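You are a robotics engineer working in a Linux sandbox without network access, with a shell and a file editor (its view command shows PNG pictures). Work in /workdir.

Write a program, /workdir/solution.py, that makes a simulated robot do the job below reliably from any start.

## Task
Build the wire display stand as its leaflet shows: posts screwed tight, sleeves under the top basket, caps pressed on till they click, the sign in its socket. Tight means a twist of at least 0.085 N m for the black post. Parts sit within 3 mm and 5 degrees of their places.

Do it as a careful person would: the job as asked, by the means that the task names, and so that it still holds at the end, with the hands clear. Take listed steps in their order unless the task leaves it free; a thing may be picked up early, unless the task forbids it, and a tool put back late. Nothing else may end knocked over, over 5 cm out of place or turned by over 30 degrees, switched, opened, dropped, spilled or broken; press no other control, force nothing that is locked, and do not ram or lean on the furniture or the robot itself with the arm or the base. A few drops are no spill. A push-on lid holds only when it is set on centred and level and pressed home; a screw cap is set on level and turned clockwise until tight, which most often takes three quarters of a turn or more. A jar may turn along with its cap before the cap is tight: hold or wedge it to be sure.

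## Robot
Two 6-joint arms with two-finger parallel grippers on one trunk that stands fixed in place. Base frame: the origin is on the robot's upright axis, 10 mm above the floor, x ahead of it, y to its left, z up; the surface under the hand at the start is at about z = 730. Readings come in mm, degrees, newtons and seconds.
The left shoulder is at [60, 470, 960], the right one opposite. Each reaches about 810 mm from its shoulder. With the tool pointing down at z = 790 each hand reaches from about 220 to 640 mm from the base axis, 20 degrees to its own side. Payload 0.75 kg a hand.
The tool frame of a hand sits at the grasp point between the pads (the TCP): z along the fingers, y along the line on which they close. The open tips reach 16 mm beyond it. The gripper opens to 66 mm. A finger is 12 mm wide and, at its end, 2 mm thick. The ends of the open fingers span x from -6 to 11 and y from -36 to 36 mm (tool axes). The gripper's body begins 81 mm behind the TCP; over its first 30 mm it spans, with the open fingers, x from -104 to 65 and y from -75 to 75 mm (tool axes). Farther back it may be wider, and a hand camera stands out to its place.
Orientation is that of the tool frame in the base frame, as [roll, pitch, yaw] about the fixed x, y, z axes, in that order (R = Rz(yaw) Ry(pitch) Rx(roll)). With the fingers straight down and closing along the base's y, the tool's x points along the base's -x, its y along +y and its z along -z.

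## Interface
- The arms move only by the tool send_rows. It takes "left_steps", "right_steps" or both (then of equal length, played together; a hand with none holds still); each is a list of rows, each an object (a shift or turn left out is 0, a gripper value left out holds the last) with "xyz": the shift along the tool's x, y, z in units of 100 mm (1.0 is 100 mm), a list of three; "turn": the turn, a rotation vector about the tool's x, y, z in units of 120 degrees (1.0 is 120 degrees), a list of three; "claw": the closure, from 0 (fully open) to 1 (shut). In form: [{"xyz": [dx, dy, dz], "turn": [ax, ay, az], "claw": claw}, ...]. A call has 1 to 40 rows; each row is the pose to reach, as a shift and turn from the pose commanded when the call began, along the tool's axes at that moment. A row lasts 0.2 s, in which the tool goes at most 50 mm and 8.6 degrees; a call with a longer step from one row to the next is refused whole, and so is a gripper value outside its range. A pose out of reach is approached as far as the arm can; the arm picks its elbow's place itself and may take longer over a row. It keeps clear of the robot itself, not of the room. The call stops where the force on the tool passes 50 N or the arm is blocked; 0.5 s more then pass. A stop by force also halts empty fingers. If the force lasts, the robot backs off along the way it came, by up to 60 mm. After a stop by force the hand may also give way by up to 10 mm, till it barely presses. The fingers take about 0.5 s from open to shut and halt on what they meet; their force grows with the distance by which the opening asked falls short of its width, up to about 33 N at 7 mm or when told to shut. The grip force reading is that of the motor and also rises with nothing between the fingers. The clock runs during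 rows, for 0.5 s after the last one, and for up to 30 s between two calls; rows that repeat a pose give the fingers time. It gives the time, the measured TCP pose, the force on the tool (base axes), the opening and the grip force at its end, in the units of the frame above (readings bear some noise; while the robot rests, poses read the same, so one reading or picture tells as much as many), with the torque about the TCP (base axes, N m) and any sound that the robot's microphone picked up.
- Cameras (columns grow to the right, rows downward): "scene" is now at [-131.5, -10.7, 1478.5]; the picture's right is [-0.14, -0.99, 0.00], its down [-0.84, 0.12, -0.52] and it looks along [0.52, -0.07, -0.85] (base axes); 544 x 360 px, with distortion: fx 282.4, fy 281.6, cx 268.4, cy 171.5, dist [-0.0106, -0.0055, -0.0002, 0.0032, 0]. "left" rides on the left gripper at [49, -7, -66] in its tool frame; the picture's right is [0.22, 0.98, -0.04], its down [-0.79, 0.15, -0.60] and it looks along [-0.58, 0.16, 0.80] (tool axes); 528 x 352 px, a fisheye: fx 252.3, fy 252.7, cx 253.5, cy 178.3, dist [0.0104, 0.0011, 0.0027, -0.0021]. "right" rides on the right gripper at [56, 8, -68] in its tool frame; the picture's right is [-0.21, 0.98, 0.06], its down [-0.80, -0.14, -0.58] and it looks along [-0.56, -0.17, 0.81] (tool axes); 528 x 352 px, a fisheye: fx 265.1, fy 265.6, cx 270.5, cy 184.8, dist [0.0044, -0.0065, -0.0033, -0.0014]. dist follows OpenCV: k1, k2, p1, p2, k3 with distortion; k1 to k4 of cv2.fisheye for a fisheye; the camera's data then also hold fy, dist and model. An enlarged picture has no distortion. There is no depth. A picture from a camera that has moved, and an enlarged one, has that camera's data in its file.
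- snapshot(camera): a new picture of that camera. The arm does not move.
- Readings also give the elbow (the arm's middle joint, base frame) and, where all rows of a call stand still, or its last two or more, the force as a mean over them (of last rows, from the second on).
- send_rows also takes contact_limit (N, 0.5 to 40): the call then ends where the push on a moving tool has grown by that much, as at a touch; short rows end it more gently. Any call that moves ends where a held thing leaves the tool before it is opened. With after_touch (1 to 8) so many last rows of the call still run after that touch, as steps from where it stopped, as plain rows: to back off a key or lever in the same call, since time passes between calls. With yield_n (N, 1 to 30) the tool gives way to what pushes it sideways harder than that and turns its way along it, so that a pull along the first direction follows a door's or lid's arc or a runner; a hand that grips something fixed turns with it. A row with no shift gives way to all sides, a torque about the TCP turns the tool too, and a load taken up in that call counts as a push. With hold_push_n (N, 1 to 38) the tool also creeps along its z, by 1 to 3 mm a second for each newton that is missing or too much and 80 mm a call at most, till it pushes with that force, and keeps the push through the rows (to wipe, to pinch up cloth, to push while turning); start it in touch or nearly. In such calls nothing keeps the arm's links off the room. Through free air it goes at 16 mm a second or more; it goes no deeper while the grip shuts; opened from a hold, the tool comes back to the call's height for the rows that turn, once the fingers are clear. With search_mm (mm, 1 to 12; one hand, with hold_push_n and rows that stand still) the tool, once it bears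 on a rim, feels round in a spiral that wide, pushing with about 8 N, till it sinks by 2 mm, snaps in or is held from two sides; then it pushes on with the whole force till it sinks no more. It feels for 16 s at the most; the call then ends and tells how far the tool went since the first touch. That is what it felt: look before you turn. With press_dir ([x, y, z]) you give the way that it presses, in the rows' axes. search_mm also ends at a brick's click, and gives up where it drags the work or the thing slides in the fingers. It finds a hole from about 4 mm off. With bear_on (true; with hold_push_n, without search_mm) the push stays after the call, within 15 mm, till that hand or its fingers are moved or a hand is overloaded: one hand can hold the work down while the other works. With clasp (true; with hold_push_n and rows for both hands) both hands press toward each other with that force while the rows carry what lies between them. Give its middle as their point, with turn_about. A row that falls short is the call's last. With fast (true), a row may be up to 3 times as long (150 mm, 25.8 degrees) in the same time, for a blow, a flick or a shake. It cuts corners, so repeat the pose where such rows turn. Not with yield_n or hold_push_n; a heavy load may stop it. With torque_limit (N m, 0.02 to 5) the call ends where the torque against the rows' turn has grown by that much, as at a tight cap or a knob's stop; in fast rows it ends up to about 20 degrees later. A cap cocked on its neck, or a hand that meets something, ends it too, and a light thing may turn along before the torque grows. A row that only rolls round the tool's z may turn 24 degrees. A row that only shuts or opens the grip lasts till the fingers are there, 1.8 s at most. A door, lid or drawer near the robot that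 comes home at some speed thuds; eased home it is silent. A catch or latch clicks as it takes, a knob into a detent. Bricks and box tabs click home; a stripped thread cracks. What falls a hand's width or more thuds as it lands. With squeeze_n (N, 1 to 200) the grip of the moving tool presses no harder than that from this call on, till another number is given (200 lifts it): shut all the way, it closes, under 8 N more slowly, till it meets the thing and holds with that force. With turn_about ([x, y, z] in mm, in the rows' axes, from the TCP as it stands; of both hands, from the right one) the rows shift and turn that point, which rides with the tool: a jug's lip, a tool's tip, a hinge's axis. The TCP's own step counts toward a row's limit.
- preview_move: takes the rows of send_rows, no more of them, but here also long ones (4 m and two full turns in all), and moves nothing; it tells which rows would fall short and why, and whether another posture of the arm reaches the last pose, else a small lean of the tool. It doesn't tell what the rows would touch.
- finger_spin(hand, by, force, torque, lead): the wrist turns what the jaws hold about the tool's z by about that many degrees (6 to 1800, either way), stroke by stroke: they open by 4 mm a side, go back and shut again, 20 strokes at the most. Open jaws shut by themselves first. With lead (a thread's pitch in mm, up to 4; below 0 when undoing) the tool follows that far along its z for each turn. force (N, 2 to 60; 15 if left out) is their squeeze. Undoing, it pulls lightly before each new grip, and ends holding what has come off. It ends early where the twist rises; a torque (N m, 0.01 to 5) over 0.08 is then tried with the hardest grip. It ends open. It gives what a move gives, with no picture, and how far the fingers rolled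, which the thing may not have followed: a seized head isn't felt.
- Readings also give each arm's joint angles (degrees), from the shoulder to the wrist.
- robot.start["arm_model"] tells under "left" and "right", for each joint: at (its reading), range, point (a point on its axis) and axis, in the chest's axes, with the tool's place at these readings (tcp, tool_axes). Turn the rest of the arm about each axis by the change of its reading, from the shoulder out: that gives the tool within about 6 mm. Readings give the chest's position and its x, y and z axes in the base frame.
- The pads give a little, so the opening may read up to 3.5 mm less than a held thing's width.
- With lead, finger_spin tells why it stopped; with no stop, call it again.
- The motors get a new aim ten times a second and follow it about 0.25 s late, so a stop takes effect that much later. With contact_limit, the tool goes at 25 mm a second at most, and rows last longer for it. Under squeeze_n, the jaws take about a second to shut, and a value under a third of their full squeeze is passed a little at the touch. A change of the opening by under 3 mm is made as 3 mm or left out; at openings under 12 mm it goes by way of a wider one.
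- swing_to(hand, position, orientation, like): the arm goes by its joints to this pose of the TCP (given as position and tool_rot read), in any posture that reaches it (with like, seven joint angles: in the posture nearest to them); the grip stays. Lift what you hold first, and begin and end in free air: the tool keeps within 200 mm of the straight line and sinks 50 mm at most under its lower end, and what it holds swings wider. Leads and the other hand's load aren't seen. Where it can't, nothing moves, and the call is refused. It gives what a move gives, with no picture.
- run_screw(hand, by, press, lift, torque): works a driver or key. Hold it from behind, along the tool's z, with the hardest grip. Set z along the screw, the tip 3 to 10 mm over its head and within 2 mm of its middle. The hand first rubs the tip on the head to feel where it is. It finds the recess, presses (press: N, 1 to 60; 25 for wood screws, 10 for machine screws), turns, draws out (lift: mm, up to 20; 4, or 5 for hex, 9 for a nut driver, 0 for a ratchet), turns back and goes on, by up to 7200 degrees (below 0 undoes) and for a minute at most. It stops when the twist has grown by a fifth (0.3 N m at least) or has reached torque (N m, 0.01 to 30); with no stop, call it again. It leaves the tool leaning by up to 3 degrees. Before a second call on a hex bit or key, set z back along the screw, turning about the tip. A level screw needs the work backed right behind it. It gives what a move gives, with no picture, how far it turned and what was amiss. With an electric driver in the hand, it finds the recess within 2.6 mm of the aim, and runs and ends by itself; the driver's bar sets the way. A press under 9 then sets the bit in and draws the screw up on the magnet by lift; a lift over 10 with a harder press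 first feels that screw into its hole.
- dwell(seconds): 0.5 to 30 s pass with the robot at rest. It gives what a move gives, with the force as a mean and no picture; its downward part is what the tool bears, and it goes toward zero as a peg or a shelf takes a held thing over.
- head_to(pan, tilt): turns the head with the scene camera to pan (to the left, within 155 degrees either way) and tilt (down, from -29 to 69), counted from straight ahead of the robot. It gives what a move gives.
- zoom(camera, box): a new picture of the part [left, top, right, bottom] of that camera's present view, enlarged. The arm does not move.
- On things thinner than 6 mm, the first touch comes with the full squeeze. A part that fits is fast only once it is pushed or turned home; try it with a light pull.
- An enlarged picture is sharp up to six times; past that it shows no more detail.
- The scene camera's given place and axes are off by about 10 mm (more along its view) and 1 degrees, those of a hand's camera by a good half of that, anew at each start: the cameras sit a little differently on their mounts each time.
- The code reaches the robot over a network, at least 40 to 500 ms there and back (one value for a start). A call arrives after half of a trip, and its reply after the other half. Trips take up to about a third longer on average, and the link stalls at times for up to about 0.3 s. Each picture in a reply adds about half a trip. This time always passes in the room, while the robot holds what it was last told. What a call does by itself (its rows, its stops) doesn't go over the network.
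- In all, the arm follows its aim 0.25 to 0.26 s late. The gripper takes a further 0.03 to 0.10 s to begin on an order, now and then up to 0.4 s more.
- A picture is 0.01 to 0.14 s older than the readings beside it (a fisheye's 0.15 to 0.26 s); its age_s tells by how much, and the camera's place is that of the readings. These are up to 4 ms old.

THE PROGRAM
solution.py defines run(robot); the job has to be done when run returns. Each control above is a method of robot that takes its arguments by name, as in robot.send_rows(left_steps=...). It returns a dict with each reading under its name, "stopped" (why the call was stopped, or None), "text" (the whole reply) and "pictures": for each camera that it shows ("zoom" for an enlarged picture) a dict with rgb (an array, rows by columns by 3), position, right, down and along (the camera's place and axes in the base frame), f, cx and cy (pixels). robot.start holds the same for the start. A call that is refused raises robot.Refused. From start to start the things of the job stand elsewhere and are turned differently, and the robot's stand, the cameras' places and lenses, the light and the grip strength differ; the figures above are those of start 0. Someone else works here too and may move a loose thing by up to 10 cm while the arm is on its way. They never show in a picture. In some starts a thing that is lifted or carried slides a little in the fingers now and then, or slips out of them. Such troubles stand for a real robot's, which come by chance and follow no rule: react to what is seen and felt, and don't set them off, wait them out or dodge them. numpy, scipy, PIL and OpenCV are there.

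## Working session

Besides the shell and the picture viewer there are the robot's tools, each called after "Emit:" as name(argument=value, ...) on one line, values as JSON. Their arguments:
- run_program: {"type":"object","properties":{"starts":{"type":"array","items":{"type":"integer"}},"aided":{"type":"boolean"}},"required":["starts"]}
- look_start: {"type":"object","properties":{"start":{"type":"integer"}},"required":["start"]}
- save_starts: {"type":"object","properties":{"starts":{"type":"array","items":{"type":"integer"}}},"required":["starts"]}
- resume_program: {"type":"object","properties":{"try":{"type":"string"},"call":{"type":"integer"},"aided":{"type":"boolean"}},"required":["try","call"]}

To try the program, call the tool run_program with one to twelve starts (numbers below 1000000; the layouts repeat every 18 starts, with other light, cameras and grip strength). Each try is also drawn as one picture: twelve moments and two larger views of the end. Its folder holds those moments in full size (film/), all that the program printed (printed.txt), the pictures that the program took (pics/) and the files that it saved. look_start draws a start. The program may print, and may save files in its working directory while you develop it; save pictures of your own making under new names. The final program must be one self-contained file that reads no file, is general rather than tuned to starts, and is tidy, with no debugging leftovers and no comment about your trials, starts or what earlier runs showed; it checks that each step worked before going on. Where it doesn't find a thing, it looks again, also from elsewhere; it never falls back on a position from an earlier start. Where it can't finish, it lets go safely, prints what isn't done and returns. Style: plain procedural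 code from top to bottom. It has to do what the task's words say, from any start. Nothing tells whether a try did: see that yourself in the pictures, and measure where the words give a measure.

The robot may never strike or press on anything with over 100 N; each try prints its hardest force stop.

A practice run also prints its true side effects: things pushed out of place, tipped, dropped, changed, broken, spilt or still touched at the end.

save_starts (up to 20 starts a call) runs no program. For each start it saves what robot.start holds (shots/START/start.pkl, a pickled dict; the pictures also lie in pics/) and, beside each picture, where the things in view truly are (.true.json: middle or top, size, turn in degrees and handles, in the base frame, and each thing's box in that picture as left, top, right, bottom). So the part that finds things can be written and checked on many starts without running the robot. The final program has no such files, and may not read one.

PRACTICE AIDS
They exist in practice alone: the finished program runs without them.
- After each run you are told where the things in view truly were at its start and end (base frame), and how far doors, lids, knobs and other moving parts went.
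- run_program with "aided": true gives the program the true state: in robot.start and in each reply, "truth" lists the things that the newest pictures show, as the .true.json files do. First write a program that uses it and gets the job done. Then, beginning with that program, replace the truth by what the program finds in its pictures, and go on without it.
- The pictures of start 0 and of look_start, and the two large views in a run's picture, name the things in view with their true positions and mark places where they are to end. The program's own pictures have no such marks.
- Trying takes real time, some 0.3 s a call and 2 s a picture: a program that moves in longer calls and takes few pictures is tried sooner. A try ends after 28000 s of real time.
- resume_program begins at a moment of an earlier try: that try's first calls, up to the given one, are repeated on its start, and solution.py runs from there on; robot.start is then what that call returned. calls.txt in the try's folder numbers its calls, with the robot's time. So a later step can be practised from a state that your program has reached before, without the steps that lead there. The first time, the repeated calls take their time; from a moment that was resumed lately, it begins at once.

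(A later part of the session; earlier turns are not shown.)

```bash
cd /workdir && ls runs | tail -15 && wc src/*.py && cat src/steps.py
```

```text
045_start126
045_start133
045_start134
046_start127
046_start128
046_start132
046_start135
046_start137
046_start139
046_start140
046_start142
046_start143
046_start144
046_start151
046_start152
   221   1539  12960 src/calib.py
    55    330   2791 src/devlog.py
   190    889   6560 src/kin.py
   204   1258  10041 src/motion.py
   318   2617  20189 src/plan.py
   113    718   4882 src/shapes.py
   589   3689  29810 src/skills.py
   124    925   7030 src/space.py
    69    380   3325 src/start.py
   348   2076  17546 src/steps.py
   226   1395  11619 src/survey.py
   375   2777  21648 src/vis.py
    58    492   3381 src/world.py
  2890  19085 151782 total


# ---------------------------------------------------------------- finding things again

def find_shelf(job, shelf, reach):
    """Search for a shelf round the place where it was; the basket may also have come down askew. Tells whether it was found."""
    hand, kind, state, rods = nearer_hand(job, shelf), shelf["kind"], shelf["state"], rods_of(job, shelf["kind"])
    heights = job["table"] + np.array([0, 20, 40]) if state == "lost" else shelf["pose"][2, 3:]
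    levels = pose(rot_z(yaw_of(shelf["pose"])), np.outer(heights, UP) + shelf["pose"][:3, 3] * [1, 1, 0])
    set_grip(job, hand, FULL_OPENING)
    face(job, hand, levels[0, :3, 3], 1.5 * reach + np.array([220, 260, 310]), things=job["things"])
    pic = take_picture(job, hand, around(levels[0], 130 + reach, 130 + reach, 0))
    others = [job["base"]] if kind == "basket" else in_state([job["basket"]], "held")
    hidden, levels = covered_by(job, pic, others * (state != "parked")), inverse(pic["pose"]) @ levels
    fits = [fit_shelf(job, pic, kind, search_level(pic, rods, level, reach, 15 + reach / 4, hidden), (3, 2, 1.5, 1.5), hidden, 0.15)
            for level in levels]
    if kind == "basket" and state != "parked":
        x, y, turn = grid(*[np.arange(-reach, reach + 1, 8)] * 2, np.arange(-36, 37, 6)).T
        guesses = np.vstack(levels[:, None] @ pose(rot_z(turn), np.stack([x, y, 0 * x], -1)))
        frames = [fit["pose"] for fit in fits] + [search_shelf(pic, rods, guesses, hidden, (6, 5, 4, 3, 2.5, 2, 1.5))]
        fits += [fit_shelf(job, pic, kind, frame, hidden=hidden) for frame in frames]
    fit = max(fits, key=lambda fit: fit["share"])
    frame = pic["pose"] @ fit["pose"]
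    note(job, "shelf", kind, fit["share"], pose_gap(frame, shelf["pose"]))  #dev
    if fit["share"] < 0.35:
        return False
    set_pose(job, shelf, frame if kind == "basket" else pose(rot_z(yaw_of(frame)), [*frame[:2, 3], job["table"]]))
    shelf["doubt"] = doubt_of(1.0, 3.0) if kind == "basket" else doubt_of((0.3, 0.3, 1.0), (3, 3, 1.5))
    seen = look(job, [hand], [shelf], outer_points(job, shelf))[0]
    if seen and kind == "basket":
        on_base = inverse(job["base"]["pose"]) @ shelf["pose"]
        shelf["state"] = "parked" if length(on_base[:2, 3]) < 70 and on_base[2, 3] > 30 and tilt_of(on_base) < 5 else "loose"
    return seen


def resting_poses(job, part):
    """The ways in which a part may stand or lie where it is."""
    frame = part["pose"]
    centre = outer_points(job, part).mean(0)
    rots = [frame[:3, :3]]
    if part["kind"] == "sleeve" and part["state"] != "loose":
        return seat(job, "sleeve", part["corner"]) @ shift(np.outer(np.arange(0, ENTRY["sleeve"], 10), UP))
    if part["kind"] == "post" and tilt_of(frame) > 45:
        rots.append(frame[:3, :3] @ rot_x(180.0))
    if part["kind"] in ("sleeve", "cap") and part["state"] == "loose":
        rots = [np.eye(3), rot_x(180.0), *rot_z(np.arange(0, 360, 30)) @ rot_x(90.0 + 9 * (part["kind"] == "sleeve"))]
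    return pose(np.array(rots), centre) @ shift(-apply(inverse(frame), centre))


def identify(job, part):
    """Look closely at a part's place from two sides, and find how it stands or lies. If it is not there, it is lost."""
    hand, state, frames, points = nearer_hand(job, part), part["state"], resting_poses(job, part), outer_points(job, part)
    set_grip(job, hand, FULL_OPENING)
    cameras, pics, choices = [], [], []
    for _ in range(2):
        cameras.append(face(job, hand, points.mean(0), close_distances(points), cameras, [part]))
        pics.append(take_picture(job, hand, points))
    part["state"] = "lost"
    for frame in frames:
        middle = shift(-apply(inverse(frame), points.mean(0)))
        first = measure(job, pics[0], dict(part, pose=frame), doubt_of(3.0 if abs(frame[2, 2]) > 0.7 else 9.0, 4.0, middle))
        second = measure(job, pics[1], dict(part, pose=first["pose"]), doubt_of(3.0, 2.5, middle))
        choices.append((np.mean([fit["share"] * (fit["count"] > 20) for fit in (first, second)]) + 0.02 * frame[2, 2], second["pose"]))
    share, frame = max(choices, key=lambda choice: choice[0])
    note(job, "identify", part["kind"], np.array([choice[0] for choice in choices]), frame[:3, 3], tilt_of(frame))  #dev
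    if share > (0.6 if part["kind"] in ("sleeve", "cap") else 0.45):
        part.update(state=state, pose=frame, doubt=doubt_of(2.0, 1.5))
        observe(job, pics, [part])


def search_table(job):
    """Survey the table anew, and have a close look at each part that turns up in a new place."""
    sure = [(part["kind"], part["pose"]) for part in in_state(things_of(job, *WANTED), "loose")]
    last_seen = np.mean([part["pose"][:2, 3] for part in in_state(job["things"], "lost")], axis=0)
    places = np.vstack([places_to_see(job), np.clip(last_seen + grid((-50, 50), (-50, 50)), (330, job["corner"][1, 3] + 60), (680, 500))])
    views, cameras, ruled_out = [], [], {kind: [] for kind in WANTED}
    for turn in range(6):
        if turn % 2 == 0:
            draw_back(job)
            job["surveyed"] = False
            views += look_over(job, places, cameras)
            job["surveyed"] = True
        read_views(job, views, ruled_out)
        for part in in_state(things_of(job, *WANTED), "loose"):
            same = [frame for kind, frame in sure if kind == part["kind"] and length(frame[:3, 3] - part["pose"][:3, 3]) < 5]
            if same:
                part["pose"] = same[0]
                continue
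            identify(job, part)
            if part["state"] == "lost":
                ruled_out[part["kind"]].append(part["pose"])
            else:
                sure.append((part["kind"], part["pose"]))
        if not in_state(job["things"], "lost"):
            return
    raise Trouble("the %s is nowhere to be seen" % in_state(job["things"], "lost")[0]["kind"])


def draw_back(job):
    """Bring both hands clear of the work. They keep what they carry, and let go of all else."""
    for hand in HANDS:
        thing = job[hand]["load"]
        job[hand]["push"] = 0.0
        if thing:
            set_grip(job, hand, 0.0)
        if thing is job["base"]:
            let_go(job, hand, "loose")
        elif thing and not is_gripping(job, hand, thing["kind"]):
            let_go(job, hand, "lost")
        elif not thing and job[hand]["asked"] == 0:
            set_grip(job, hand, job[hand]["width"] + 12)
    for hand in sorted(HANDS, key=lambda hand: bool(job[hand]["load"])):
        for _ in range(3):
            if clearance(job, hand, true_joints(job, hand), hand_balls(job, hand), obstacles(job)) < 7:
                rise(job, hand, 22.0)
        park(job, hand)


def recover(job):
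    """After a step has gone wrong, draw back and see how things stand now."""
    job["surveyed"] = job["begun"]
    draw_back(job)
    if not job["begun"]:
        return
    for shelf in [job["base"]] + in_state([job["basket"]], "loose", "parked", "lost"):
        if not find_shelf(job, shelf, 120):
            raise Trouble("the %s is nowhere to be seen" % shelf["kind"])
    part = job["at hand"]
    if part["kind"] in WANTED and part["state"] in ("loose", "placed", "seated"):
        identify(job, part)
    if in_state(job["things"], "lost"):
        empty_hands(job)
        search_table(job)


# ---------------------------------------------------------------- the steps of the job

CORNER_ORDER = (0, 3, 1, 2)


def check_parts(job):
    """Have a closer look at the small parts that showed but faintly."""
    for part in in_state(things_of(job, "sleeve", "cap"), "loose"):
        if part["likeness"] < 0.7:
            identify(job, part)
    if in_state(job["things"], "lost"):
        search_table(job)


def make_room(job):
    """Choose the work place. If the posts' holder leaves none, push its near end a little aside."""
    if choose_work_place(job):
        return
    if not job.get("made room"):
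        posts = sorted(things_of(job, "post"), key=lambda post: post["pose"][0, 3])
        drag_by(job, posts[1], 48 * unit(np.cross(UP, posts[-1]["pose"][:3, 3] - posts[0]["pose"][:3, 3])))
        job["made room"] = True
        park(job, "left")
        for post in posts:
            post["state"] = "lost"
        search_table(job)
    if not choose_work_place(job):
        raise Trouble("there is no place for the base where the hands reach all its corners")


def relay(job, thing, plan):
    if plan["cost"] == np.inf:
        raise Trouble("no hand can move the %s as it has to" % thing["kind"])
    take(job, plan["hand"], thing, plan["tool"])
    put(job, plan["hand"], plan["spot"])


def park_basket(job):
    """The basket lies where the hands reach best, so it is laid across the base, clear of the studs, till its turn comes."""
    base, basket = job["base"], job["basket"]
    empty_hands(job)
    for _ in range(3):
        studs = placed_balls(base["pose"], np.insert(CORNERS + UP * STUD_FOOT, 3, 0.0, axis=1) * job["scale"])
        if basket["state"] == "parked" and ball_gaps(studs, thing_prisms(job, "basket", basket["pose"])).min() > 25:
            job["parking"] = inverse(base["pose"]) @ basket["pose"]
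            return
        plan = plan_parking(job)
        job["parking"] = inverse(base["pose"]) @ plan["spot"]
        relay(job, basket, plan)
    raise Trouble("the basket does not stay across the base")


def shift_board(job, way):
    """Slide the board by the sign that stands in it; the parts on it go along."""
    sign = things_of(job, "sign")[0]
    riders = [part for part in in_state(things_of(job, "sleeve", "cap"), "loose") if off_board(job, part["pose"][:3, 3]) < -3]
    unsettle(sign, 2.5, (20, 3, 1))
    if not inspect(job, nearer_hand(job, sign), [sign]):
        raise Trouble("the sign is not where it was")
    went = drag_by(job, sign, way)
    note(job, "board", way, went)  #dev
    for thing in riders + [job["board"]]:
        thing["pose"] = shift(went) @ thing["pose"]
    for part in riders:
        unsettle(part, 0.0, (4, 4, 0))
    return went


def move_parts(job, reserved, is_in_way):
    """Carry the small parts that are in the way to free spots outside the reserved room."""
    for kind in ("sleeve", "cap"):
        for part, corner, _ in pairings(job, kind, CORNER_ORDER):
            if is_in_way(part, ball_gaps(placed_balls(part["pose"], thing_balls(job, kind)), reserved).min()):
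                note(job, "move", kind, part["pose"][:3, 3])  #dev
                relay(job, part, plan_relay(job, part, seat_costs(job, kind, corner), reserved + base_lane(job)))


def base_lane(job):
    """The room that the base needs on its way to its work place."""
    walk = plan_slide(job, obstacles(job, things_of(job, "base", "basket", "sleeve", "cap")))["walk"]
    return [one for frame in [*walk[::3], job["work"]] for one in thing_prisms(job, "basket", frame)]


def taking_cost(job, part, later=False):
    prisms = later_obstacles(job, part["kind"], [part]) if later else obstacles(job, [part])
    return least_costs(job, part["kind"], part["pose"], prisms).min()


def uncover_parts(job):
    """Where the sign keeps the hands from a part behind it, draw the board forward, take the part out and push the board back."""
    empty_hands(job)
    sign, board = things_of(job, "sign")[0], job["board"]
    covered = [part for part in things_of(job, "sleeve", "cap")
               if 0 < part["pose"][0, 3] - sign["pose"][0, 3] < 130 and taking_cost(job, part) > 2 * RELAY_COST]
    if covered and "board home" not in job:
        way = -42 * unit(sign["pose"][:3, 1] * [1, 1, 0] * np.sign(sign["pose"][0, 1]))
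        lane = [box_in(shift(way) @ board["pose"], (0, 0), board["boxes"][0][1], 0, 0, 12)]
        move_parts(job, lane, lambda part, gap: gap < 0 and off_board(job, part["pose"][:3, 3]) > -3
                   and off_board(job, part["pose"][:3, 3] - way) < off_board(job, part["pose"][:3, 3]) - 2)
        home = board["pose"]
        shift_board(job, way)
        job.update({"board home": home, "covered": [part["pose"] for part in covered]})
    if "board home" in job:
        lane = [box_in(frame, (0, 0), board["boxes"][0][1], 0, 0, 12) for frame in (board["pose"], job["board home"])]
        move_parts(job, lane, lambda part, gap: any(length(part["pose"][:3, 3] - frame[:3, 3]) < 15 for frame in job["covered"]))
        shift_board(job, pose_gap(job["board home"], board["pose"])[:3])
        del job["board home"]


def drag_base(job):
    """Draw the base toward its work place by one corner; at that reach it is too heavy to lift."""
    base, basket = job["base"], job["basket"]
    plan = plan_slide(job, obstacles(job, [base, basket]))
    note(job, "walk", plan["hand"], plan["cost"], len(plan["walk"]) // 13, pose_gap(plan["path"][-1], plan["path"][0]), 180 - tilt_of(plan["tool"]))  #dev
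    if plan["cost"] == np.inf:
        raise Trouble("the base cannot be slid to its work place")
    hand = plan["hand"]
    take_hold(job, hand, base, plan["tool"])
    joints = [true_joints(job, hand)]
    for tool in plan["path"][1:] @ inverse(base["held"]):
        tool[2, 3] = true_tool(job, hand)[2, 3] + 1.0
        joints += straight_joints(hand, joints[-1], tool, 6.0)
    if not follow(job, hand, joints[1:], learn=False):
        raise Trouble("the base is stuck")
    settle(job, hand, tool, within=2.0, height=3.0, tries=3)
    note(job, "dragged", hand, job[hand]["width"])  #dev
    let_go(job, hand, "loose")
    rise(job, hand, LIFT["base"])
    if not (find_shelf(job, base, 48) and find_shelf(job, basket, 48)):
        raise Trouble("the base is not where it was slid to")
    note(job, "slid", pose_gap(plan["path"][-1], base["pose"]), off_work_place(job, base["pose"]), pose_gap(base["pose"] @ job["parking"], basket["pose"]))  #dev


def slide_base(job):
    """Clear the base's way and bring it to its work place, in as many goes as it takes."""
    base = job["base"]
    for go in range(10):
        park_basket(job)
        if off_work_place(job, base["pose"]) < 6 + 1.5 * go and upright_costs(job, base["pose"]).min(0).max() < np.inf:
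            base["state"], job["work"] = "fitted", base["pose"]
            return
        move_parts(job, base_lane(job), lambda part, gap: gap < 8 or taking_cost(job, part, True) > taking_cost(job, part) + RELAY_COST)
        drag_base(job)
    raise Trouble("the base does not come to its work place")


def lay_out_parts(job):
    """Move the small parts that could not be carried to the stand from where they are."""
    empty_hands(job)
    for kind in ("sleeve", "cap"):
        for part, corner, cost in pairings(job, kind, CORNER_ORDER):
            if cost > 1.5 * RELAY_COST:
                plan = plan_relay(job, part, seat_costs(job, kind, corner))
                note(job, "lay out", kind, corner, cost, plan["cost"])  #dev
                if plan["cost"] < cost - 2:
                    relay(job, part, plan)


def fetch(job, kind, corner):
    """Get a part for this corner in hand, by way of a spot on the table if need be."""
    if kind in ROUND:
        done = [part["corner"] for part in in_state(things_of(job, kind), "fitted")]
        thing = next(part for part, k, _ in pairings(job, kind, [k for k in CORNER_ORDER if k not in done]) if k == corner)
    else:
        thing = things_of(job, kind)[0]
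    job["at hand"] = thing
    if kind == "sign":
        unsettle(thing, 2.5, (20, 3, 1))
        if not inspect(job, nearer_hand(job, thing), [thing]):
            raise Trouble("the sign is not where it was")
    onward = seat_costs(job, kind, corner if kind in ROUND else None)
    for _ in range(3):
        plan = plan_fetch(job, thing, onward, obstacles(job, [thing]), kind == "sign")
        note(job, "fetch", kind, corner, plan["hand"], plan["cost"], 180 - tilt_of(plan["tool"]))  #dev
        if plan["cost"] < np.inf:
            take(job, plan["hand"], thing, plan["tool"])
            return
        if kind in ROUND:
            relay(job, thing, plan_relay(job, thing, onward))
    raise Trouble("no hand can bring the %s to the stand" % kind)


def loaded_hand(job):
    return next(hand for hand in HANDS if job[hand]["load"])


def fit_part(job, kind, corner=0):
    """Bring a part to its seat and make it fast, going on from wherever an earlier attempt has left it."""
    parts = things_of(job, kind)
    if kind in ROUND and job["attempt"] % 2 == 0:
        empty_hands(job)
    if not in_state(parts, "held", "placed", "seated"):
        fetch(job, kind, corner)
        mark(job, "has-%s%d" % (kind, corner))  #dev
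    if in_state(parts, "held"):
        if kind == "sign" and leaving_costs(job, loaded_hand(job), seat(job, kind), ENTRY[kind] + LOOK_GAP, obstacles(job))[1].min() > 15:
            pass_on(job, loaded_hand(job), seat_costs(job, kind))
        insert(job, loaded_hand(job), corner)
        mark(job, "on-%s%d" % (kind, corner))  #dev
    thing = in_state(parts, "placed", "seated")[0]
    if thing["state"] == "placed" and not is_on_seat(job, thing, 3.5 * (kind in ("post", "cap", "sign"))):
        thing["state"] = "loose"
        raise Trouble("the %s has not come onto its seat" % kind)
    thing["state"] = "seated"
    if kind == "post":
        screw_in(job, thing)
    if kind == "cap":
        press_home(job, thing)
    if kind == "sign" and overhang(job, thing) > MOST_OVERHANG:
        set_upright(job, thing)
    if not is_on_seat(job, thing):
        raise Trouble("the %s does not sit right" % kind)
    thing.update(state="fitted", pose=seat(job, kind, corner) if kind in ROUND else thing["pose"])
```

```bash
cd /workdir && cat src/skills.py
```

```text
# ---------------------------------------------------------------- measuring things close to the hands

def set_pose(job, thing, frame):
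    """Note a thing's new pose; the parts that are on the base go along with it."""
    if thing is job["base"]:
        for part in job["things"]:
            if part["state"] in ("parked", "placed", "seated", "fitted") and part is not thing:
                part["pose"] = frame @ inverse(thing["pose"]) @ part["pose"]
        if thing["state"] == "fitted":
            job["work"] = frame
    thing["pose"] = frame


def unsettle(thing, degrees, millimetres, about=None):
    """Allow for a thing having turned and shifted a little, in its own axes or in the given ones."""
    thing["doubt"] = thing["doubt"] + doubt_of(degrees, millimetres, np.eye(4) if about is None else inverse(about) @ thing["pose"])


def is_good(fit):
    return fit["share"] > 0.42 and fit["count"] > 20


def fits_of(job, pics, thing):
    """Fit a thing to each picture. If one of them shows it badly, see whether it has slipped or been pushed."""
    tries = []
    if thing["state"] == "held":
        about = thing["pose"] @ inverse(thing["held"])
        sway, give = {"basket": (0.7, 4.0), "sign": (0.1, 0.3)}.get(thing["kind"], (0.7, 1.2))
        levels = ((sway, 0.7, sway), 0.6), ((give, 5, give), (3, 0.7, 3)), ((give, 14, give), (8, 0.7, 8))
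    else:
        about, levels = pics[0]["tool"], ((0.08, 0.5), (0.8, 2.5))
    for degrees, millimetres in levels:
        unsettle(thing, degrees, millimetres, about)
        if tries and thing["kind"] in WANTED and thing["state"] != "held":
            unsettle(thing, 8.0 if thing["kind"] in ("sleeve", "cap") else 2.0, 1.0)
        fits = [measure(job, pic, thing, thing["doubt"] + (j > 0) * doubt_of(0.25, 1.2, inverse(pic["pose"]) @ thing["pose"]))
                for j, pic in enumerate(pics)]
        tries.append((sum(fit["share"] for fit in fits) - 0.12 * len(tries), fits, thing["doubt"]))
        if all(fit["share"] > 0.95 - 0.2 * len(tries) or not fit["count"] for fit in fits) and any(map(is_good, fits)):
            break
    _, fits, thing["doubt"] = max(tries, key=lambda one: one[0])
    return fits


def observe(job, pics, things):
    """Fit things to pictures; all cameras but the first may be a little off. Tells which things were seen."""
    cameras = [np.linalg.inv(doubt_of(0.25, 1.2)) * (1 if j else 1e4) for j in range(len(pics))]
    fits = [fits_of(job, pics, thing) for thing in things]
    normal = block_diag(*[np.linalg.inv(thing["doubt"]) for thing in things], *cameras)
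    pull, seen = np.zeros(len(normal)), np.zeros(len(things), bool)
    for j, pic in enumerate(pics):
        for i, thing in enumerate(things):
            frame, fit = inverse(pic["pose"]) @ thing["pose"], fits[i][j]
            change = inverse(thing["pose"]) @ fit["pose"]
            note(job, "  fit", pic["n"], thing["kind"], fit["share"], int(fit["count"]), vector_of(change[:3, :3]), change[:3, 3])  #dev
            if is_good(fit):
                slopes = np.zeros((6, len(normal)))
                slopes[:, 6 * i:][:, :6], slopes[:, 6 * (len(things) + j):][:, :6] = np.eye(6), -motion_in(frame)
                depth = np.append(ORIGIN, inverse(frame)[:3, 3]) * (0.015 if thing["kind"] in ("sleeve", "cap") else 0.004)
                told = np.linalg.inv(4 * np.linalg.inv(fit["told"] + 1e-4 * np.eye(6)) + doubt_of(0.03, 0.1) + np.outer(depth, depth))
                normal += slopes.T @ told @ slopes
                error = np.append(vector_of(change[:3, :3]), change[:3, 3])
                pull += slopes.T @ told @ error
                seen[i] |= fit["sure"]
    doubt = np.linalg.inv(normal)
    frames = [thing["pose"] @ pose(rot_of(step[:3]), step[3:]) for thing, step in zip(things, (doubt @ pull).reshape(-1, 6))]
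    for thing, frame in zip(things, frames):
        set_pose(job, thing, frame)
    for i, thing in enumerate(things):
        thing.update(pose=frames[i] if seen[i] else thing["pose"], doubt=doubt[6 * i:, 6 * i:][:6, :6])
        for hand in HANDS:
            if job[hand]["load"] is thing:
                thing["held"] = inverse(true_tool(job, hand)) @ thing["pose"]
    return seen


def carried(job, hand):
    """What a hand holds, with its pose brought up to date."""
    thing = job[hand]["load"]
    if thing:
        thing["pose"] = true_tool(job, hand) @ thing["held"]
    return thing


def look(job, hands, things, points):
    """Measure things in new pictures, enlarged round the given points; one that is missed may have moved with the others."""
    pics = [take_picture(job, hand, points) for hand in hands]
    for hand in HANDS:
        carried(job, hand)
    seen = observe(job, pics, things)
    return observe(job, pics, things) if seen.any() and not seen.all() else seen


def close_distances(points):
    return np.array([130, 170, 220, 300]) + length(np.ptp(points, axis=0)) / 3


def inspect(job, hand, things):
    """Turn a hand's camera on some things and measure them. Tells whether all were seen."""
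    points = np.vstack([outer_points(job, thing) for thing in things])
    set_grip(job, hand, FULL_OPENING)
    face(job, hand, points.mean(0), close_distances(points), things=things)
    return look(job, [hand], things, points).all()


def around(frame, *half):
    return apply(frame, grid(*[(-size, size) for size in half]))


# ---------------------------------------------------------------- taking things and setting them down

THICKNESS = {"post": 15.9, "sleeve": 21.2, "cap": 21.6, "sign": 4.0, "base": 15.6, "basket": 3.6}


def is_gripping(job, hand, kind):
    return job[hand]["width"] > max(THICKNESS[kind] * job["scale"] - 4, 2.4 if kind == "basket" else 1.0)


def check_grip(job, hand):
    kind = job[hand]["load"]["kind"]
    if not is_gripping(job, hand, kind):
        raise Trouble("the %s has slipped from the %s hand" % (kind, hand))


def slide_to(job, hand, tool, step=5.0):
    if not glide(job, hand, tool, step):
        raise Trouble("the %s hand was stopped" % hand)


def leaned(hand, tool, degrees):
    """The tool's pose with the fingers turned outward, which lets the arm reach farther."""
    outward = rot_z(bearing(hand, tool[:3, 3]))
    return pose(outward @ rot_y(-degrees) @ outward.T @ tool[:3, :3], tool[:3, 3])


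def pose_above(job, hand, tool, least):
    """The tool's pose lifted as far as is easy, and about by the given height at least; it leans if the arm is too short."""
    lean, extra = grid((0, 6, 12, 18, 26), (30, 20, 10, 0, -5, -10)).T
    tools = shift(np.outer(least + extra, UP)) @ leaned(hand, tool, lean)
    q = joints_for(hand, tools)
    if np.isnan(q).all():
        raise Trouble("the %s hand cannot reach far enough" % hand)
    easy = (q[:, 2] > 30) & (clearance(job, hand, q, hand_balls(job, hand), obstacles(job)) > 6)
    return tools[np.argmax((easy | (extra <= 0)) & ~np.isnan(q[:, 0]))]


def come_above(job, hand, tool, least):
    travel(job, hand, joints_for(hand, pose_above(job, hand, tool, least)))


def rise(job, hand, least):
    """Lift a hand straight up from its work, leaning it a little if it must."""
    tool = true_tool(job, hand)
    try:
        goal = pose_above(job, hand, tool, least)
    except Trouble:
        goal = shift(least * UP) @ tool
    slide_to(job, hand, goal, 6.0)


def close_in(job, hand, thing, tool, lift):
    """Bring open fingers down round a thing, looking on the way. Returns the tool's pose, fitted to the thing."""
    pads = pads_of(thing["kind"])
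    spot, planned = apply(inverse(thing["pose"]) @ tool, pads), thing["pose"]
    any_turn_fits = thing["kind"] in ROUND and abs(planned[2, 2]) > 0.7
    come_above(job, hand, tool, lift)
    for height in (0.9 * LIFT[thing["kind"]], 0.0):
        if not look(job, [hand], [thing], outer_points(job, thing))[0] and not height and thing["kind"] != "sign":
            raise Trouble("the %s is not where it was" % thing["kind"])
        turn = rot_z(0.0 if any_turn_fits else pose_gap(thing["pose"], planned)[5])
        goal = pose(turn @ tool[:3, :3], apply(thing["pose"], spot)) @ shift(-pads)
        tips = apply(goal, grid((-3, 8), np.array([-0.5, 0.5]) * OPENING[thing["kind"]], (16,)))
        goal[2, 3] += max(np.max(job["table"] + BOARD_TOP * (off_board(job, tips) < -3) - tips[:, 2]) + 0.5, 0) * (not any_turn_fits)
        if height:
            slide_to(job, hand, shift(height * UP) @ goal)
    settle(job, hand, shift(0.85 * LIFT[thing["kind"]] * UP) @ goal, pads, 2.0, 5.0)
    slide_to(job, hand, goal, 4.0)
    gap = settle(job, hand, goal, pads, 1.2)
    note(job, "close in", thing["kind"], gap)  #dev
    if length(gap * [1, 1, 0.7 if thing["kind"] in ("base", "post") else 1]) > 3.5:
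        raise Trouble("the %s hand does not get round the %s" % (hand, thing["kind"]))
    return goal


def grip(job, hand, thing, goal):
    """Shut the fingers on a thing, and note how it should now lie between them."""
    pads = pads_of(thing["kind"])
    off = (apply(inverse(true_tool(job, hand)) @ goal, pads) - pads) * [1, 0, 1]
    if set_grip(job, hand, 0.0) > THICKNESS[thing["kind"]] * job["scale"] + 3 or not is_gripping(job, hand, thing["kind"]):
        raise Trouble("the %s hand does not get hold of the %s (%.1f mm)" % (hand, thing["kind"], job[hand]["width"]))
    held = shift(off - pads) @ inverse(goal) @ thing["pose"]
    axis, kept = (held[:3, 1], [0, 1, 0]) if thing["kind"] == "sign" else (held[:3, 2], [1, thing["kind"] not in ROUND, 1])
    squared = rot_of(np.degrees(np.cross(axis, unit(axis * kept))))
    thing.update(state="held", held=pose(squared, pads) @ held)
    thing["doubt"] = doubt_of((1.0, 2.0, 1.0), (1.2, 0.7, 1.2), shift(-pads) @ thing["held"])
    job[hand]["load"] = thing
    note(job, "grip", hand, thing["kind"], job[hand]["width"], off)  #dev


def take_hold(job, hand, thing, tool):
    job["at hand"], thing["home"] = thing, thing["pose"]
    park(job, OTHER[hand])
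    set_grip(job, hand, OPENING[thing["kind"]])
    unsettle(thing, (2.5, 2.5, 1.5) if thing["kind"] in WANTED else (0.5, 0.5, 1.0), (3, 3, 1.5))
    grip(job, hand, thing, close_in(job, hand, thing, tool, lift_of(job, thing["kind"], thing["pose"])))


def take(job, hand, thing, tool):
    """Grip a thing and lift it. The sign is leant toward the board's middle as it comes, else the board may hang on its tongue."""
    lift = lift_of(job, thing["kind"], thing["pose"])
    take_hold(job, hand, thing, tool)
    if thing["kind"] == "sign" and off_board(job, thing["pose"][:3, 3]) < 0:
        frame = carried(job, hand)["pose"] @ shift(10 * UP)
        side = np.sign(apply(inverse(frame), job["board"]["pose"][:3, 3])[1])
        leant = pose(rot_z(yaw_of(frame)) @ rot_x(-4 * side), frame[:3, 3] + 4 * UP)
        slide_to(job, hand, leant @ inverse(frame) @ true_tool(job, hand), 1.5)
    rise(job, hand, lift)
    check_grip(job, hand)


def let_go(job, hand, state):
    thing = job[hand]["load"]
    set_pose(job, thing, true_tool(job, hand) @ thing["held"])
    thing["state"] = state
    job[hand]["load"] = None
    set_grip(job, hand, OPENING[thing["kind"]])


def pass_on(job, giver, onward):
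    """Hand the load to the other hand."""
    taker, thing = OTHER[giver], job[giver]["load"]
    kind = thing["kind"]
    cost, giving, taking = plan_passing(job, kind, giver, thing["held"][None], onward, obstacles(job))[0]
    if cost == np.inf:
        raise Trouble("the %s cannot be handed over" % kind)
    park(job, taker)
    set_grip(job, taker, OPENING[kind])
    travel(job, giver, joints_for(giver, giving))
    settle(job, giver, giving, within=2.0, height=2.0)
    check_grip(job, giver)
    thing["pose"] = giving @ thing["held"]
    unsettle(thing, 2.5, 2.0, giving)
    goal = close_in(job, taker, thing, taking, LIFT[kind])
    grip(job, taker, thing, goal)
    job[giver]["load"] = None
    set_grip(job, giver, OPENING[kind])
    slide_to(job, giver, shift(LIFT[kind] * UP) @ true_tool(job, giver))
    check_grip(job, taker)


def leaving_costs(job, hand, frames, lift, prisms):
    """The twins of these poses, and the cost of leaving the load at each as the hand holds it."""
    thing = job[hand]["load"]
    twins = (frames[..., None, :, :] @ twins_of(thing["kind"])).reshape(-1, 4, 4)
    return twins, stance_costs(job, hand, thing["kind"], twins, thing["held"], lift - 8, prisms, -3.0)


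def stance_for(job, hand, frames, lift, prisms):
    """The twin of these poses in which the hand can best leave its load."""
    twins, costs = leaving_costs(job, hand, frames, lift, prisms)
    if costs.min(initial=np.inf) == np.inf:
        raise Trouble("the %s hand cannot set the %s down as it holds it" % (hand, job[hand]["load"]["kind"]))
    return twins[np.argmin(costs + variety(job, len(costs)))]


def put(job, hand, spots):
    """Set the load down, the basket on the base and any other on the table, and see where it stands."""
    thing, base = job[hand]["load"], job["base"]
    kind = thing["kind"]
    park(job, OTHER[hand])
    look(job, [hand], [thing], outer_points(job, carried(job, hand)))
    place = inverse(base["pose"]) @ stance_for(job, hand, spots, LIFT[kind], obstacles(job))
    come_above(job, hand, base["pose"] @ place @ inverse(thing["held"]), LIFT[kind])
    check_grip(job, hand)
    things = [thing] + [base] * (kind == "basket")
    unsettle(base, (0.2, 0.2, 0.7), (2, 2, 1))
    if not look(job, [hand], things, outer_points(job, carried(job, hand)))[1:].all() and not job["attempt"]:
        raise Trouble("the base is not where it was")
    spot = base["pose"] @ place
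    tool = spot @ inverse(thing["held"])
    slide_to(job, hand, shift(16 * UP) @ tool)
    settle(job, hand, shift(15 * UP) @ tool, within=2.0, height=4.0, tries=4)
    glide(job, hand, shift(-1.5 * UP) @ tool, 2.5, learn=False)
    let_go(job, hand, "parked" if kind == "basket" else "loose")
    thing.update(pose=spot, doubt=doubt_of((1.0, 1.0, 2.0), (3, 3, 1.5)))
    rise(job, hand, LIFT[kind])
    if not look(job, [hand], [thing], outer_points(job, thing))[0] and kind != "sign":
        raise Trouble("the %s does not stand where it was put" % kind)


def empty_hands(job):
    """Put down what a hand still holds."""
    for hand in HANDS:
        thing = job[hand]["load"]
        if thing and thing["kind"] in ROUND:
            prisms = obstacles(job) + later_obstacles(job, thing["kind"])
            spots, room = table_spots(job, thing["kind"], grid(np.arange(320, 600, 28), np.arange(-400, 460, 28), (0,)), prisms)
            put(job, hand, spots[room > min(25, room.max() - 10)])
        elif thing:
            put(job, hand, job["base"]["pose"] @ job["parking"] if thing is job["basket"] else thing["home"])


def drag_by(job, thing, way):
    """Slide the board or the holder a little along the table, by a part that stands in it. Returns how far that part went."""
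    kind = thing["kind"]
    tools = thing["pose"] @ twins_of(kind)[:, None] @ inverse(holds_of(job, kind)[0])
    costs = np.array([hold_costs(job, hand, kind, thing["pose"], obstacles(job, [thing]))
                      + hold_costs(job, hand, kind, shift(way) @ thing["pose"], obstacles(job, things_of(job, kind)))
                      - 12 * (tools[..., :3, 1] @ unit(way)) ** 2 for hand in HANDS])
    if costs.min() == np.inf:
        raise Trouble("no hand can push the %s aside" % kind)
    side, twin, hold = np.unravel_index(costs.argmin(), costs.shape)
    hand = HANDS[side]
    take_hold(job, hand, thing, tools[twin, hold])
    job[hand]["load"], thing["state"] = None, "loose"
    start = true_tool(job, hand)
    glide(job, hand, shift(way + UP) @ start, 3.0, learn=False)
    settle(job, hand, shift(way + UP) @ start, within=2.5, height=3.0, tries=2)
    went = pose_gap(true_tool(job, hand), start)[:3] * [1, 1, 0]
    thing["pose"] = shift(went) @ thing["pose"]
    set_grip(job, hand, OPENING[kind])
    rise(job, hand, LIFT[kind])
    return went


# ---------------------------------------------------------------- putting parts on the stand

PROBE = {"post": 6.0, "sleeve": 6.0, "cap": 5.0, "basket": 8.0, "sign": 5.0}
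SEARCH_STEP = {"post": 0.7, "sleeve": 0.55, "cap": 0.5, "basket": 1.0, "sign": 0.3}
LEVER = {"basket": 1.5, "sign": 0.15}
SIGN_PLAY = doubt_of((3.5, 1.0, 1.0), (1.0, 0.7, 2.0), shift(-9 * UP))
MOST_OVERHANG = 2.8
SHOULDER_DOWN = np.eye(6)[1]
PROOF_TWIST = 0.095     # N m that a post has to stand; 0.085 are asked


def watch(job, hand, thing, target, drop):
    """Bring a hand's camera to see the other hand's work from the side, clear of its way down. Tells whether it found a place."""
    set_grip(job, hand, FULL_OPENING)
    distances = (260, 300, 340) if thing["kind"] == "basket" else (130, 160, 200, 250, 300)
    q, cameras = viewpoints(job, hand, target, distances, (-60, -30, 0, 30, 60), 18.0, job["things"])
    clear = gap_to_other_arm(job, hand, q, hand_balls(job, hand), drop) > 15
    if not clear.any():
        return False
    q, cameras, worker = q[clear], cameras[clear], OTHER[hand]
    sight = np.linspace(target + 22 * unit(cameras - target), cameras, 24, axis=1)
    balls = placed_balls(true_tool(job, worker), hand_balls(job, worker, job[worker]["width"]))
    blocked = np.minimum((length(sight[:, :, None] - balls[:, :3]) - balls[:, 3]).min((1, 2)),
                         ball_gaps(np.insert(sight[:, 2:], 3, 0.0, axis=-1), obstacles(job)).min(-1))
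    ways = unit(cameras - target)
    own_way = unit(apply(true_tool(job, worker) @ job[worker]["mount"], ORIGIN) - target)
    cost = (length(cameras - target) / 80 + np.maximum(14 - blocked, 0) / 4 + 2 * (ways @ own_way) ** 2
            + 6 * (ways[:, 2] - 0.6) ** 2 + posture_cost(q) / 4 + askance_cost(cameras, [thing]))
    travel(job, hand, q[np.argmin(cost + variety(job, len(q)))])
    return True


def insert(job, hand, corner=0):
    """Lower the load onto its seat: at each rim line it up by sight, feel whether it sinks, and try close by till it does."""
    thing = job[hand]["load"]
    kind = thing["kind"]
    base, job["heard"] = job["basket" if kind == "sign" else "base"], ""
    rims = np.array([ENTRY[kind]] + [SLEEVE_TOP - FLANGE] * (kind == "basket")) * job["scale"]
    park(job, OTHER[hand])
    look(job, [hand], [thing], outer_points(job, carried(job, hand)))
    prisms = obstacles(job) if kind == "post" else later_obstacles(job, kind, (), corner if kind in ROUND else None)
    check_grip(job, hand)
    place = inverse(base["pose"]) @ stance_for(job, hand, seat(job, kind, corner), rims[0] + LOOK_GAP, prisms)

    def tool_at(height, aside=(0, 0)):
        return base["pose"] @ shift([*aside, height]) @ place @ inverse(thing["held"])

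    def offset():
        return apply(inverse(base["pose"]) @ true_tool(job, hand) @ thing["held"], ORIGIN) - place[:3, 3]

    def see(hands, load_too=True):
        size = {"basket": (120, 70, 25), "sign": (45, 10, 40), "post": (25, 25, 60)}.get(kind, (18, 18, 45))
        seen = look(job, hands, [thing, base], around(base["pose"] @ place @ shift(rims[0] * UP), *size))
        if not seen[1] or (load_too and not seen[0]):
            raise Trouble("the %s or the stand is not to be seen where it should be" % kind)

    def sinks(rim, aside):
        check_grip(job, hand)
        see(eyes)
        mouth = thing["held"][:3, 3]
        glide(job, hand, tool_at(rim + 3.5, aside), 3.0, mouth)
        if kind not in ROUND:
            see(eyes)
        settle(job, hand, tool_at(rim + 3, aside), mouth, 0.7 * SEARCH_STEP[kind], 1.2, 8, LEVER.get(kind, 0.0))
        before = offset() - rim * UP  #dev
        nudge(job, hand, pose_gap(tool_at(rim - PROBE[kind], aside), true_tool(job, hand), mouth), mouth, LEVER.get(kind, 0.0), False, 4)
        note(job, "probe", kind, attempt, before, offset() - rim * UP, job[hand]["force"])  #dev
        if offset()[2] < rim - 0.5 * PROBE[kind]:
            see(eyes)
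            note(job, "seen", offset() - rim * UP, pose_gap(thing["pose"], base["pose"] @ place)[3:])  #dev
        return offset()[2] < rim - 0.5 * PROBE[kind] and length(offset()[:2]) < 5

    come_above(job, hand, tool_at(rims[0]), LOOK_GAP)
    eyes = [hand] + [OTHER[hand]] * watch(job, OTHER[hand], carried(job, hand), apply(base["pose"] @ place, rims[0] * UP), offset()[2])
    unsettle(base, (0.2, 0.2, 0.7), (2, 2, 1))
    see(eyes, False)
    glide(job, hand, tool_at(rims[0] + LOOK_GAP - 3), 3.0)
    for rim in rims:
        for attempt in range(16):
            aside = SEARCH_STEP[kind] * np.sqrt(max(attempt - 1, 0) * (1 + job["attempt"] % 2)) * rot_z(137.5 * attempt)[:2, 0]
            aside[1] *= 1 + attempt / 6 * (kind == "sign")
            if sinks(rim, aside):
                break
            glide(job, hand, shift((rim + 10 - offset()[2]) * UP) @ true_tool(job, hand), 4.0, learn=False)
        else:
            raise Trouble("the %s does not go onto its seat" % kind)
    if kind not in ("post", "cap"):
        glide(job, hand, tool_at(rim - 18 if kind == "sleeve" else -1, aside), 2.5, thing["held"][:3, 3], learn=False)
        note(job, "down", offset(), job[hand]["force"])  #dev
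    if kind == "sign" and len(eyes) > 1:
        unsettle(thing, 0.0, (0, 4, 0))
        see(eyes[1:])
        note(job, "witness", offset())  #dev
        if abs(offset()[1]) > 4:
            rise(job, hand, LIFT[kind])
            raise Trouble("the sign has gone down beside its socket")
    let_go(job, hand, "placed")
    thing.update(corner=corner, pose=base["pose"] @ place if kind == "sleeve" else thing["pose"])
    rise(job, hand, rims[0] + 10 if kind == "basket" else LIFT[kind])
    thing["doubt"] = SIGN_PLAY if kind == "sign" else doubt_of(1.5, (1.0, 1.0, 2.0))
    unsettle(base, (0.1, 0.1, 0.5), (1.5, 1.5, 0.5))
    see(eyes)
    note(job, "placed", kind, seat_error(job, thing))  #dev


def seat_error(job, thing):
    """How far a part stands beside and above its seat, and how far it leans."""
    frame = inverse(seat(job, thing["kind"], thing["corner"])) @ thing["pose"]
    return np.array([length(frame[:2, 3]), frame[2, 3], tilt_of(frame)])


def sits_right(job, thing, proud=0.0):
    """Whether a part is seen on its seat, with some more play for one that is not yet home."""
    beside, above, lean = seat_error(job, thing)
    return beside < 3.0 + proud / 3 and -4.0 < above < 3.0 + proud and lean < 4.0 + proud


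def nearer_hand(job, thing):
    """The empty hand whose shoulder is nearer to a thing; the other one is drawn back."""
    hand = min(HANDS, key=lambda hand: (bool(job[hand]["load"]), length(thing["pose"][:3, 3] - SHOULDER[hand])))
    park(job, OTHER[hand])
    return hand


def is_on_seat(job, thing, proud=0.0):
    """Whether a part sits right; where the last look says no, a closer one decides."""
    if sits_right(job, thing, proud):
        return True
    unsettle(thing, 1.0, 2.0)
    unsettle(job["base"], (0.2, 0.2, 0.7), (2, 2, 1))
    seen = inspect(job, nearer_hand(job, thing), [thing, job["base"]])
    note(job, "second look", thing["kind"], seen, seat_error(job, thing))  #dev
    return seen and sits_right(job, thing, proud)


def roll(job, hand, degrees, step, **options):
    """Turn the hand about its fingers, clockwise as it looks. Tells whether it went all the way."""
    turns = np.linspace(0, SIDE[hand] * degrees, 1 + int(np.ceil(abs(degrees) / step + 1e-9)))[1:]
    return play(job, hand, job[hand]["aim"] + np.outer(turns, np.eye(6)[5]), **options)


def screw_in(job, post):
    """Turn a post down its stud, stroke by stroke, till it takes well over the twist that is asked."""
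    hand, base = nearer_hand(job, post), job["base"]
    pads = UP * PAD_DEPTH["post"]

    def grasp():
        return upright_over(hand, seat(job, "post", post["corner"]) @ shift(UP * (GRASP_HEIGHT["post"] * job["scale"] + 2))) @ shift(-pads)

    set_grip(job, hand, 30.0)
    come_above(job, hand, grasp(), 30.0)
    down = False
    for stroke in range(12):
        unsettle(base, (0.1, 0.1, 1.0), (1.5, 1.5, 0.7), post["pose"])
        if not look(job, [hand], [base], outer_points(job, base))[0] and not stroke:
            raise Trouble("the stand is not where it was")
        if not stroke:
            settle(job, hand, shift(27 * UP) @ grasp(), pads, 2.5, 5.0)
            slide_to(job, hand, grasp(), 4.0)
        roll(job, hand, (-25 if down else -138) - SIDE[hand] * job[hand]["q"][5], 22.0)
        gap = settle(job, hand, pose(true_tool(job, hand)[:3, :3], grasp()[:3, 3]), within=1.0, height=2.0)
        if length(gap) > 6 or not 0.7 < set_grip(job, hand, 0.0) / THICKNESS["post"] / job["scale"] < 1.15:
            raise Trouble("the post is not between the fingers")
        play(job, hand, [command_for(job, hand, true_joints(job, hand), 0.8 * SHOULDER_DOWN)])
        free = roll(job, hand, 50, 2.5, torque_limit=PROOF_TWIST) if down else roll(job, hand, 270, 6.9, torque_limit=0.08)
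        twists = [job[hand]["torque"][2]]
        while not free and len(twists) < 6 and min(twists[-2:]) < 0.17:
            roll(job, hand, 2.5, 1.0)
            twists.append(job[hand]["torque"][2])
        note(job, "stroke", stroke, gap, free, job[hand]["q"][5], np.array(twists), pose_gap(grasp(), true_tool(job, hand))[:3])  #dev
        set_grip(job, hand, 28.0)
        if not free and (down or min(twists[-2:]) > 0.17):
            break
        down = not free
    else:
        raise Trouble("the post does not get tight")
    rise(job, hand, 30.0)
    unsettle(base, (0.1, 0.1, 2.5), (1.5, 1.5, 0.5), post["pose"])
    post.update(pose=seat(job, "post", post["corner"]) @ shift(UP), doubt=doubt_of(0.5, (1.5, 1.5, 2.0)))
    roll(job, hand, -SIDE[hand] * job[hand]["q"][5] + 0.1, 22.0)
    look(job, [hand], [post, base], around(post["pose"] @ shift(45 * UP), 30, 30, 100))
    note(job, "screwed", seat_error(job, post))  #dev


def press_home(job, cap):
    """Press a cap with the shut fingertips, harder and harder, till it clicks."""
    hand, base = nearer_hand(job, cap), job["base"]
    leans = np.arange(0.0, 25, 4)
    stances = leaned(hand, upright_over(hand, shift(cap["pose"][:3, 3] + 40 * UP)), leans)
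    lean = leans[np.argmin(np.nan_to_num(posture_cost(joints_for(hand, stances)), nan=99.0) + (leans / 14) ** 2)]
    tips = np.array([min(2.5 + lean / 2, 6.0), 0.0, 16.0])

    def tool_at(gap):
        upright = pose(base["pose"][:3, :3], apply(cap["pose"], UP * (CAP_TOP * job["scale"] + gap)))
        return leaned(hand, upright_over(hand, upright), lean) @ shift(-tips)

    set_grip(job, hand, OPENING["cap"])
    come_above(job, hand, tool_at(0), 14.0)
    unsettle(base, (0.1, 0.1, 0.5), (1.5, 1.5, 1.0))
    unsettle(cap, 0.5, 1.2)
    if not look(job, [hand], [cap, base], around(cap["pose"], 35, 35, 35))[0]:
        raise Trouble("the cap is not on its post")
    set_grip(job, hand, 0.0)
    slide_to(job, hand, tool_at(4), 3.0)
    settle(job, hand, tool_at(3), tips, 1.0)
    glide(job, hand, tool_at(-1), 1.5, tips, learn=False)
    touch, q = job[hand]["aim"], true_joints(job, hand)
    for force in (10, 16, 22, 28, 34, 40, 46, 52):
        job[hand]["push"] = force
        done = play(job, hand, np.linspace(job[hand]["aim"], command_for(job, hand, q, SHOULDER_DOWN), 4)[1:])
        clicked = "snap" in job["heard"] or "click" in job["heard"]
        note(job, "press", force, pose_gap(true_tool(job, hand), tool_at(0), tips)[:3], job[hand]["force"], clicked)  #dev
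        if clicked or not done:
            break
    job[hand]["push"] = 0.0
    play(job, hand, np.linspace(job[hand]["aim"], touch, 6)[1:])
    rise(job, hand, 25.0)
    set_grip(job, hand, OPENING["cap"])
    cap.update(pose=seat(job, "cap", cap["corner"]) @ shift(UP), doubt=doubt_of(1.0, (1.5, 1.5, 3.0)))
    if not look(job, [hand], [cap, base], around(cap["pose"], 35, 35, 35))[0]:
        raise Trouble("the cap is not on its post")
    note(job, "pressed", seat_error(job, cap))  #dev
    if not clicked and job["attempt"] < 3:
        raise Trouble("the cap does not click")
    if not clicked:
        job["unsure"].append("a cap was pressed as hard as the arm can, but no click was heard")


def overhang(job, sign):
    """How far the sign's top edge stands off its place, across the socket."""
    return abs(apply(inverse(seat(job, "sign")) @ sign["pose"], UP * SIGN_TOP * job["scale"])[1])


def set_upright(job, sign):
    """Tip a sign that leans in its socket's play back between the fingers."""
    def see():
        sign["doubt"] = SIGN_PLAY
        unsettle(job["basket"], (0.1, 0.1, 0.5), (1.5, 1.5, 0.5))
        if not look(job, eyes, [sign, job["basket"]], around(sign["pose"] @ shift(30 * UP), 60, 10, 45))[1]:
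            raise Trouble("the stand is not where it was")

    costs = np.array([hold_costs(job, hand, "sign", seat(job, "sign"), obstacles(job, [sign])) for hand in HANDS])
    if costs.min() == np.inf:
        raise Trouble("no hand can reach the sign")
    side, twin, hold = np.unravel_index(costs.argmin(), costs.shape)
    hand, grasp = HANDS[side], twins_of("sign")[twin] @ inverse(holds_of(job, "sign")[0][hold])
    park(job, OTHER[hand])
    set_grip(job, hand, 36.0)
    come_above(job, hand, seat(job, "sign") @ grasp, LIFT["sign"])
    eyes = [hand] + [OTHER[hand]] * watch(job, OTHER[hand], sign, apply(sign["pose"], 30 * UP), LIFT["sign"] + 30)
    see()
    for opening in (5.0, 0.0, 5.0, 0.0):
        slide_to(job, hand, seat(job, "sign") @ grasp, 4.0)
        settle(job, hand, seat(job, "sign") @ grasp, pads_of("sign"), 0.5, 3.0, lever=LEVER["sign"])
        set_grip(job, hand, opening)
        set_grip(job, hand, 36.0)
        rise(job, hand, LIFT["sign"])
        see()
        note(job, "overhang", overhang(job, sign))  #dev
        if overhang(job, sign) < MOST_OVERHANG:
            return
    raise Trouble("the sign leans in its socket")
```

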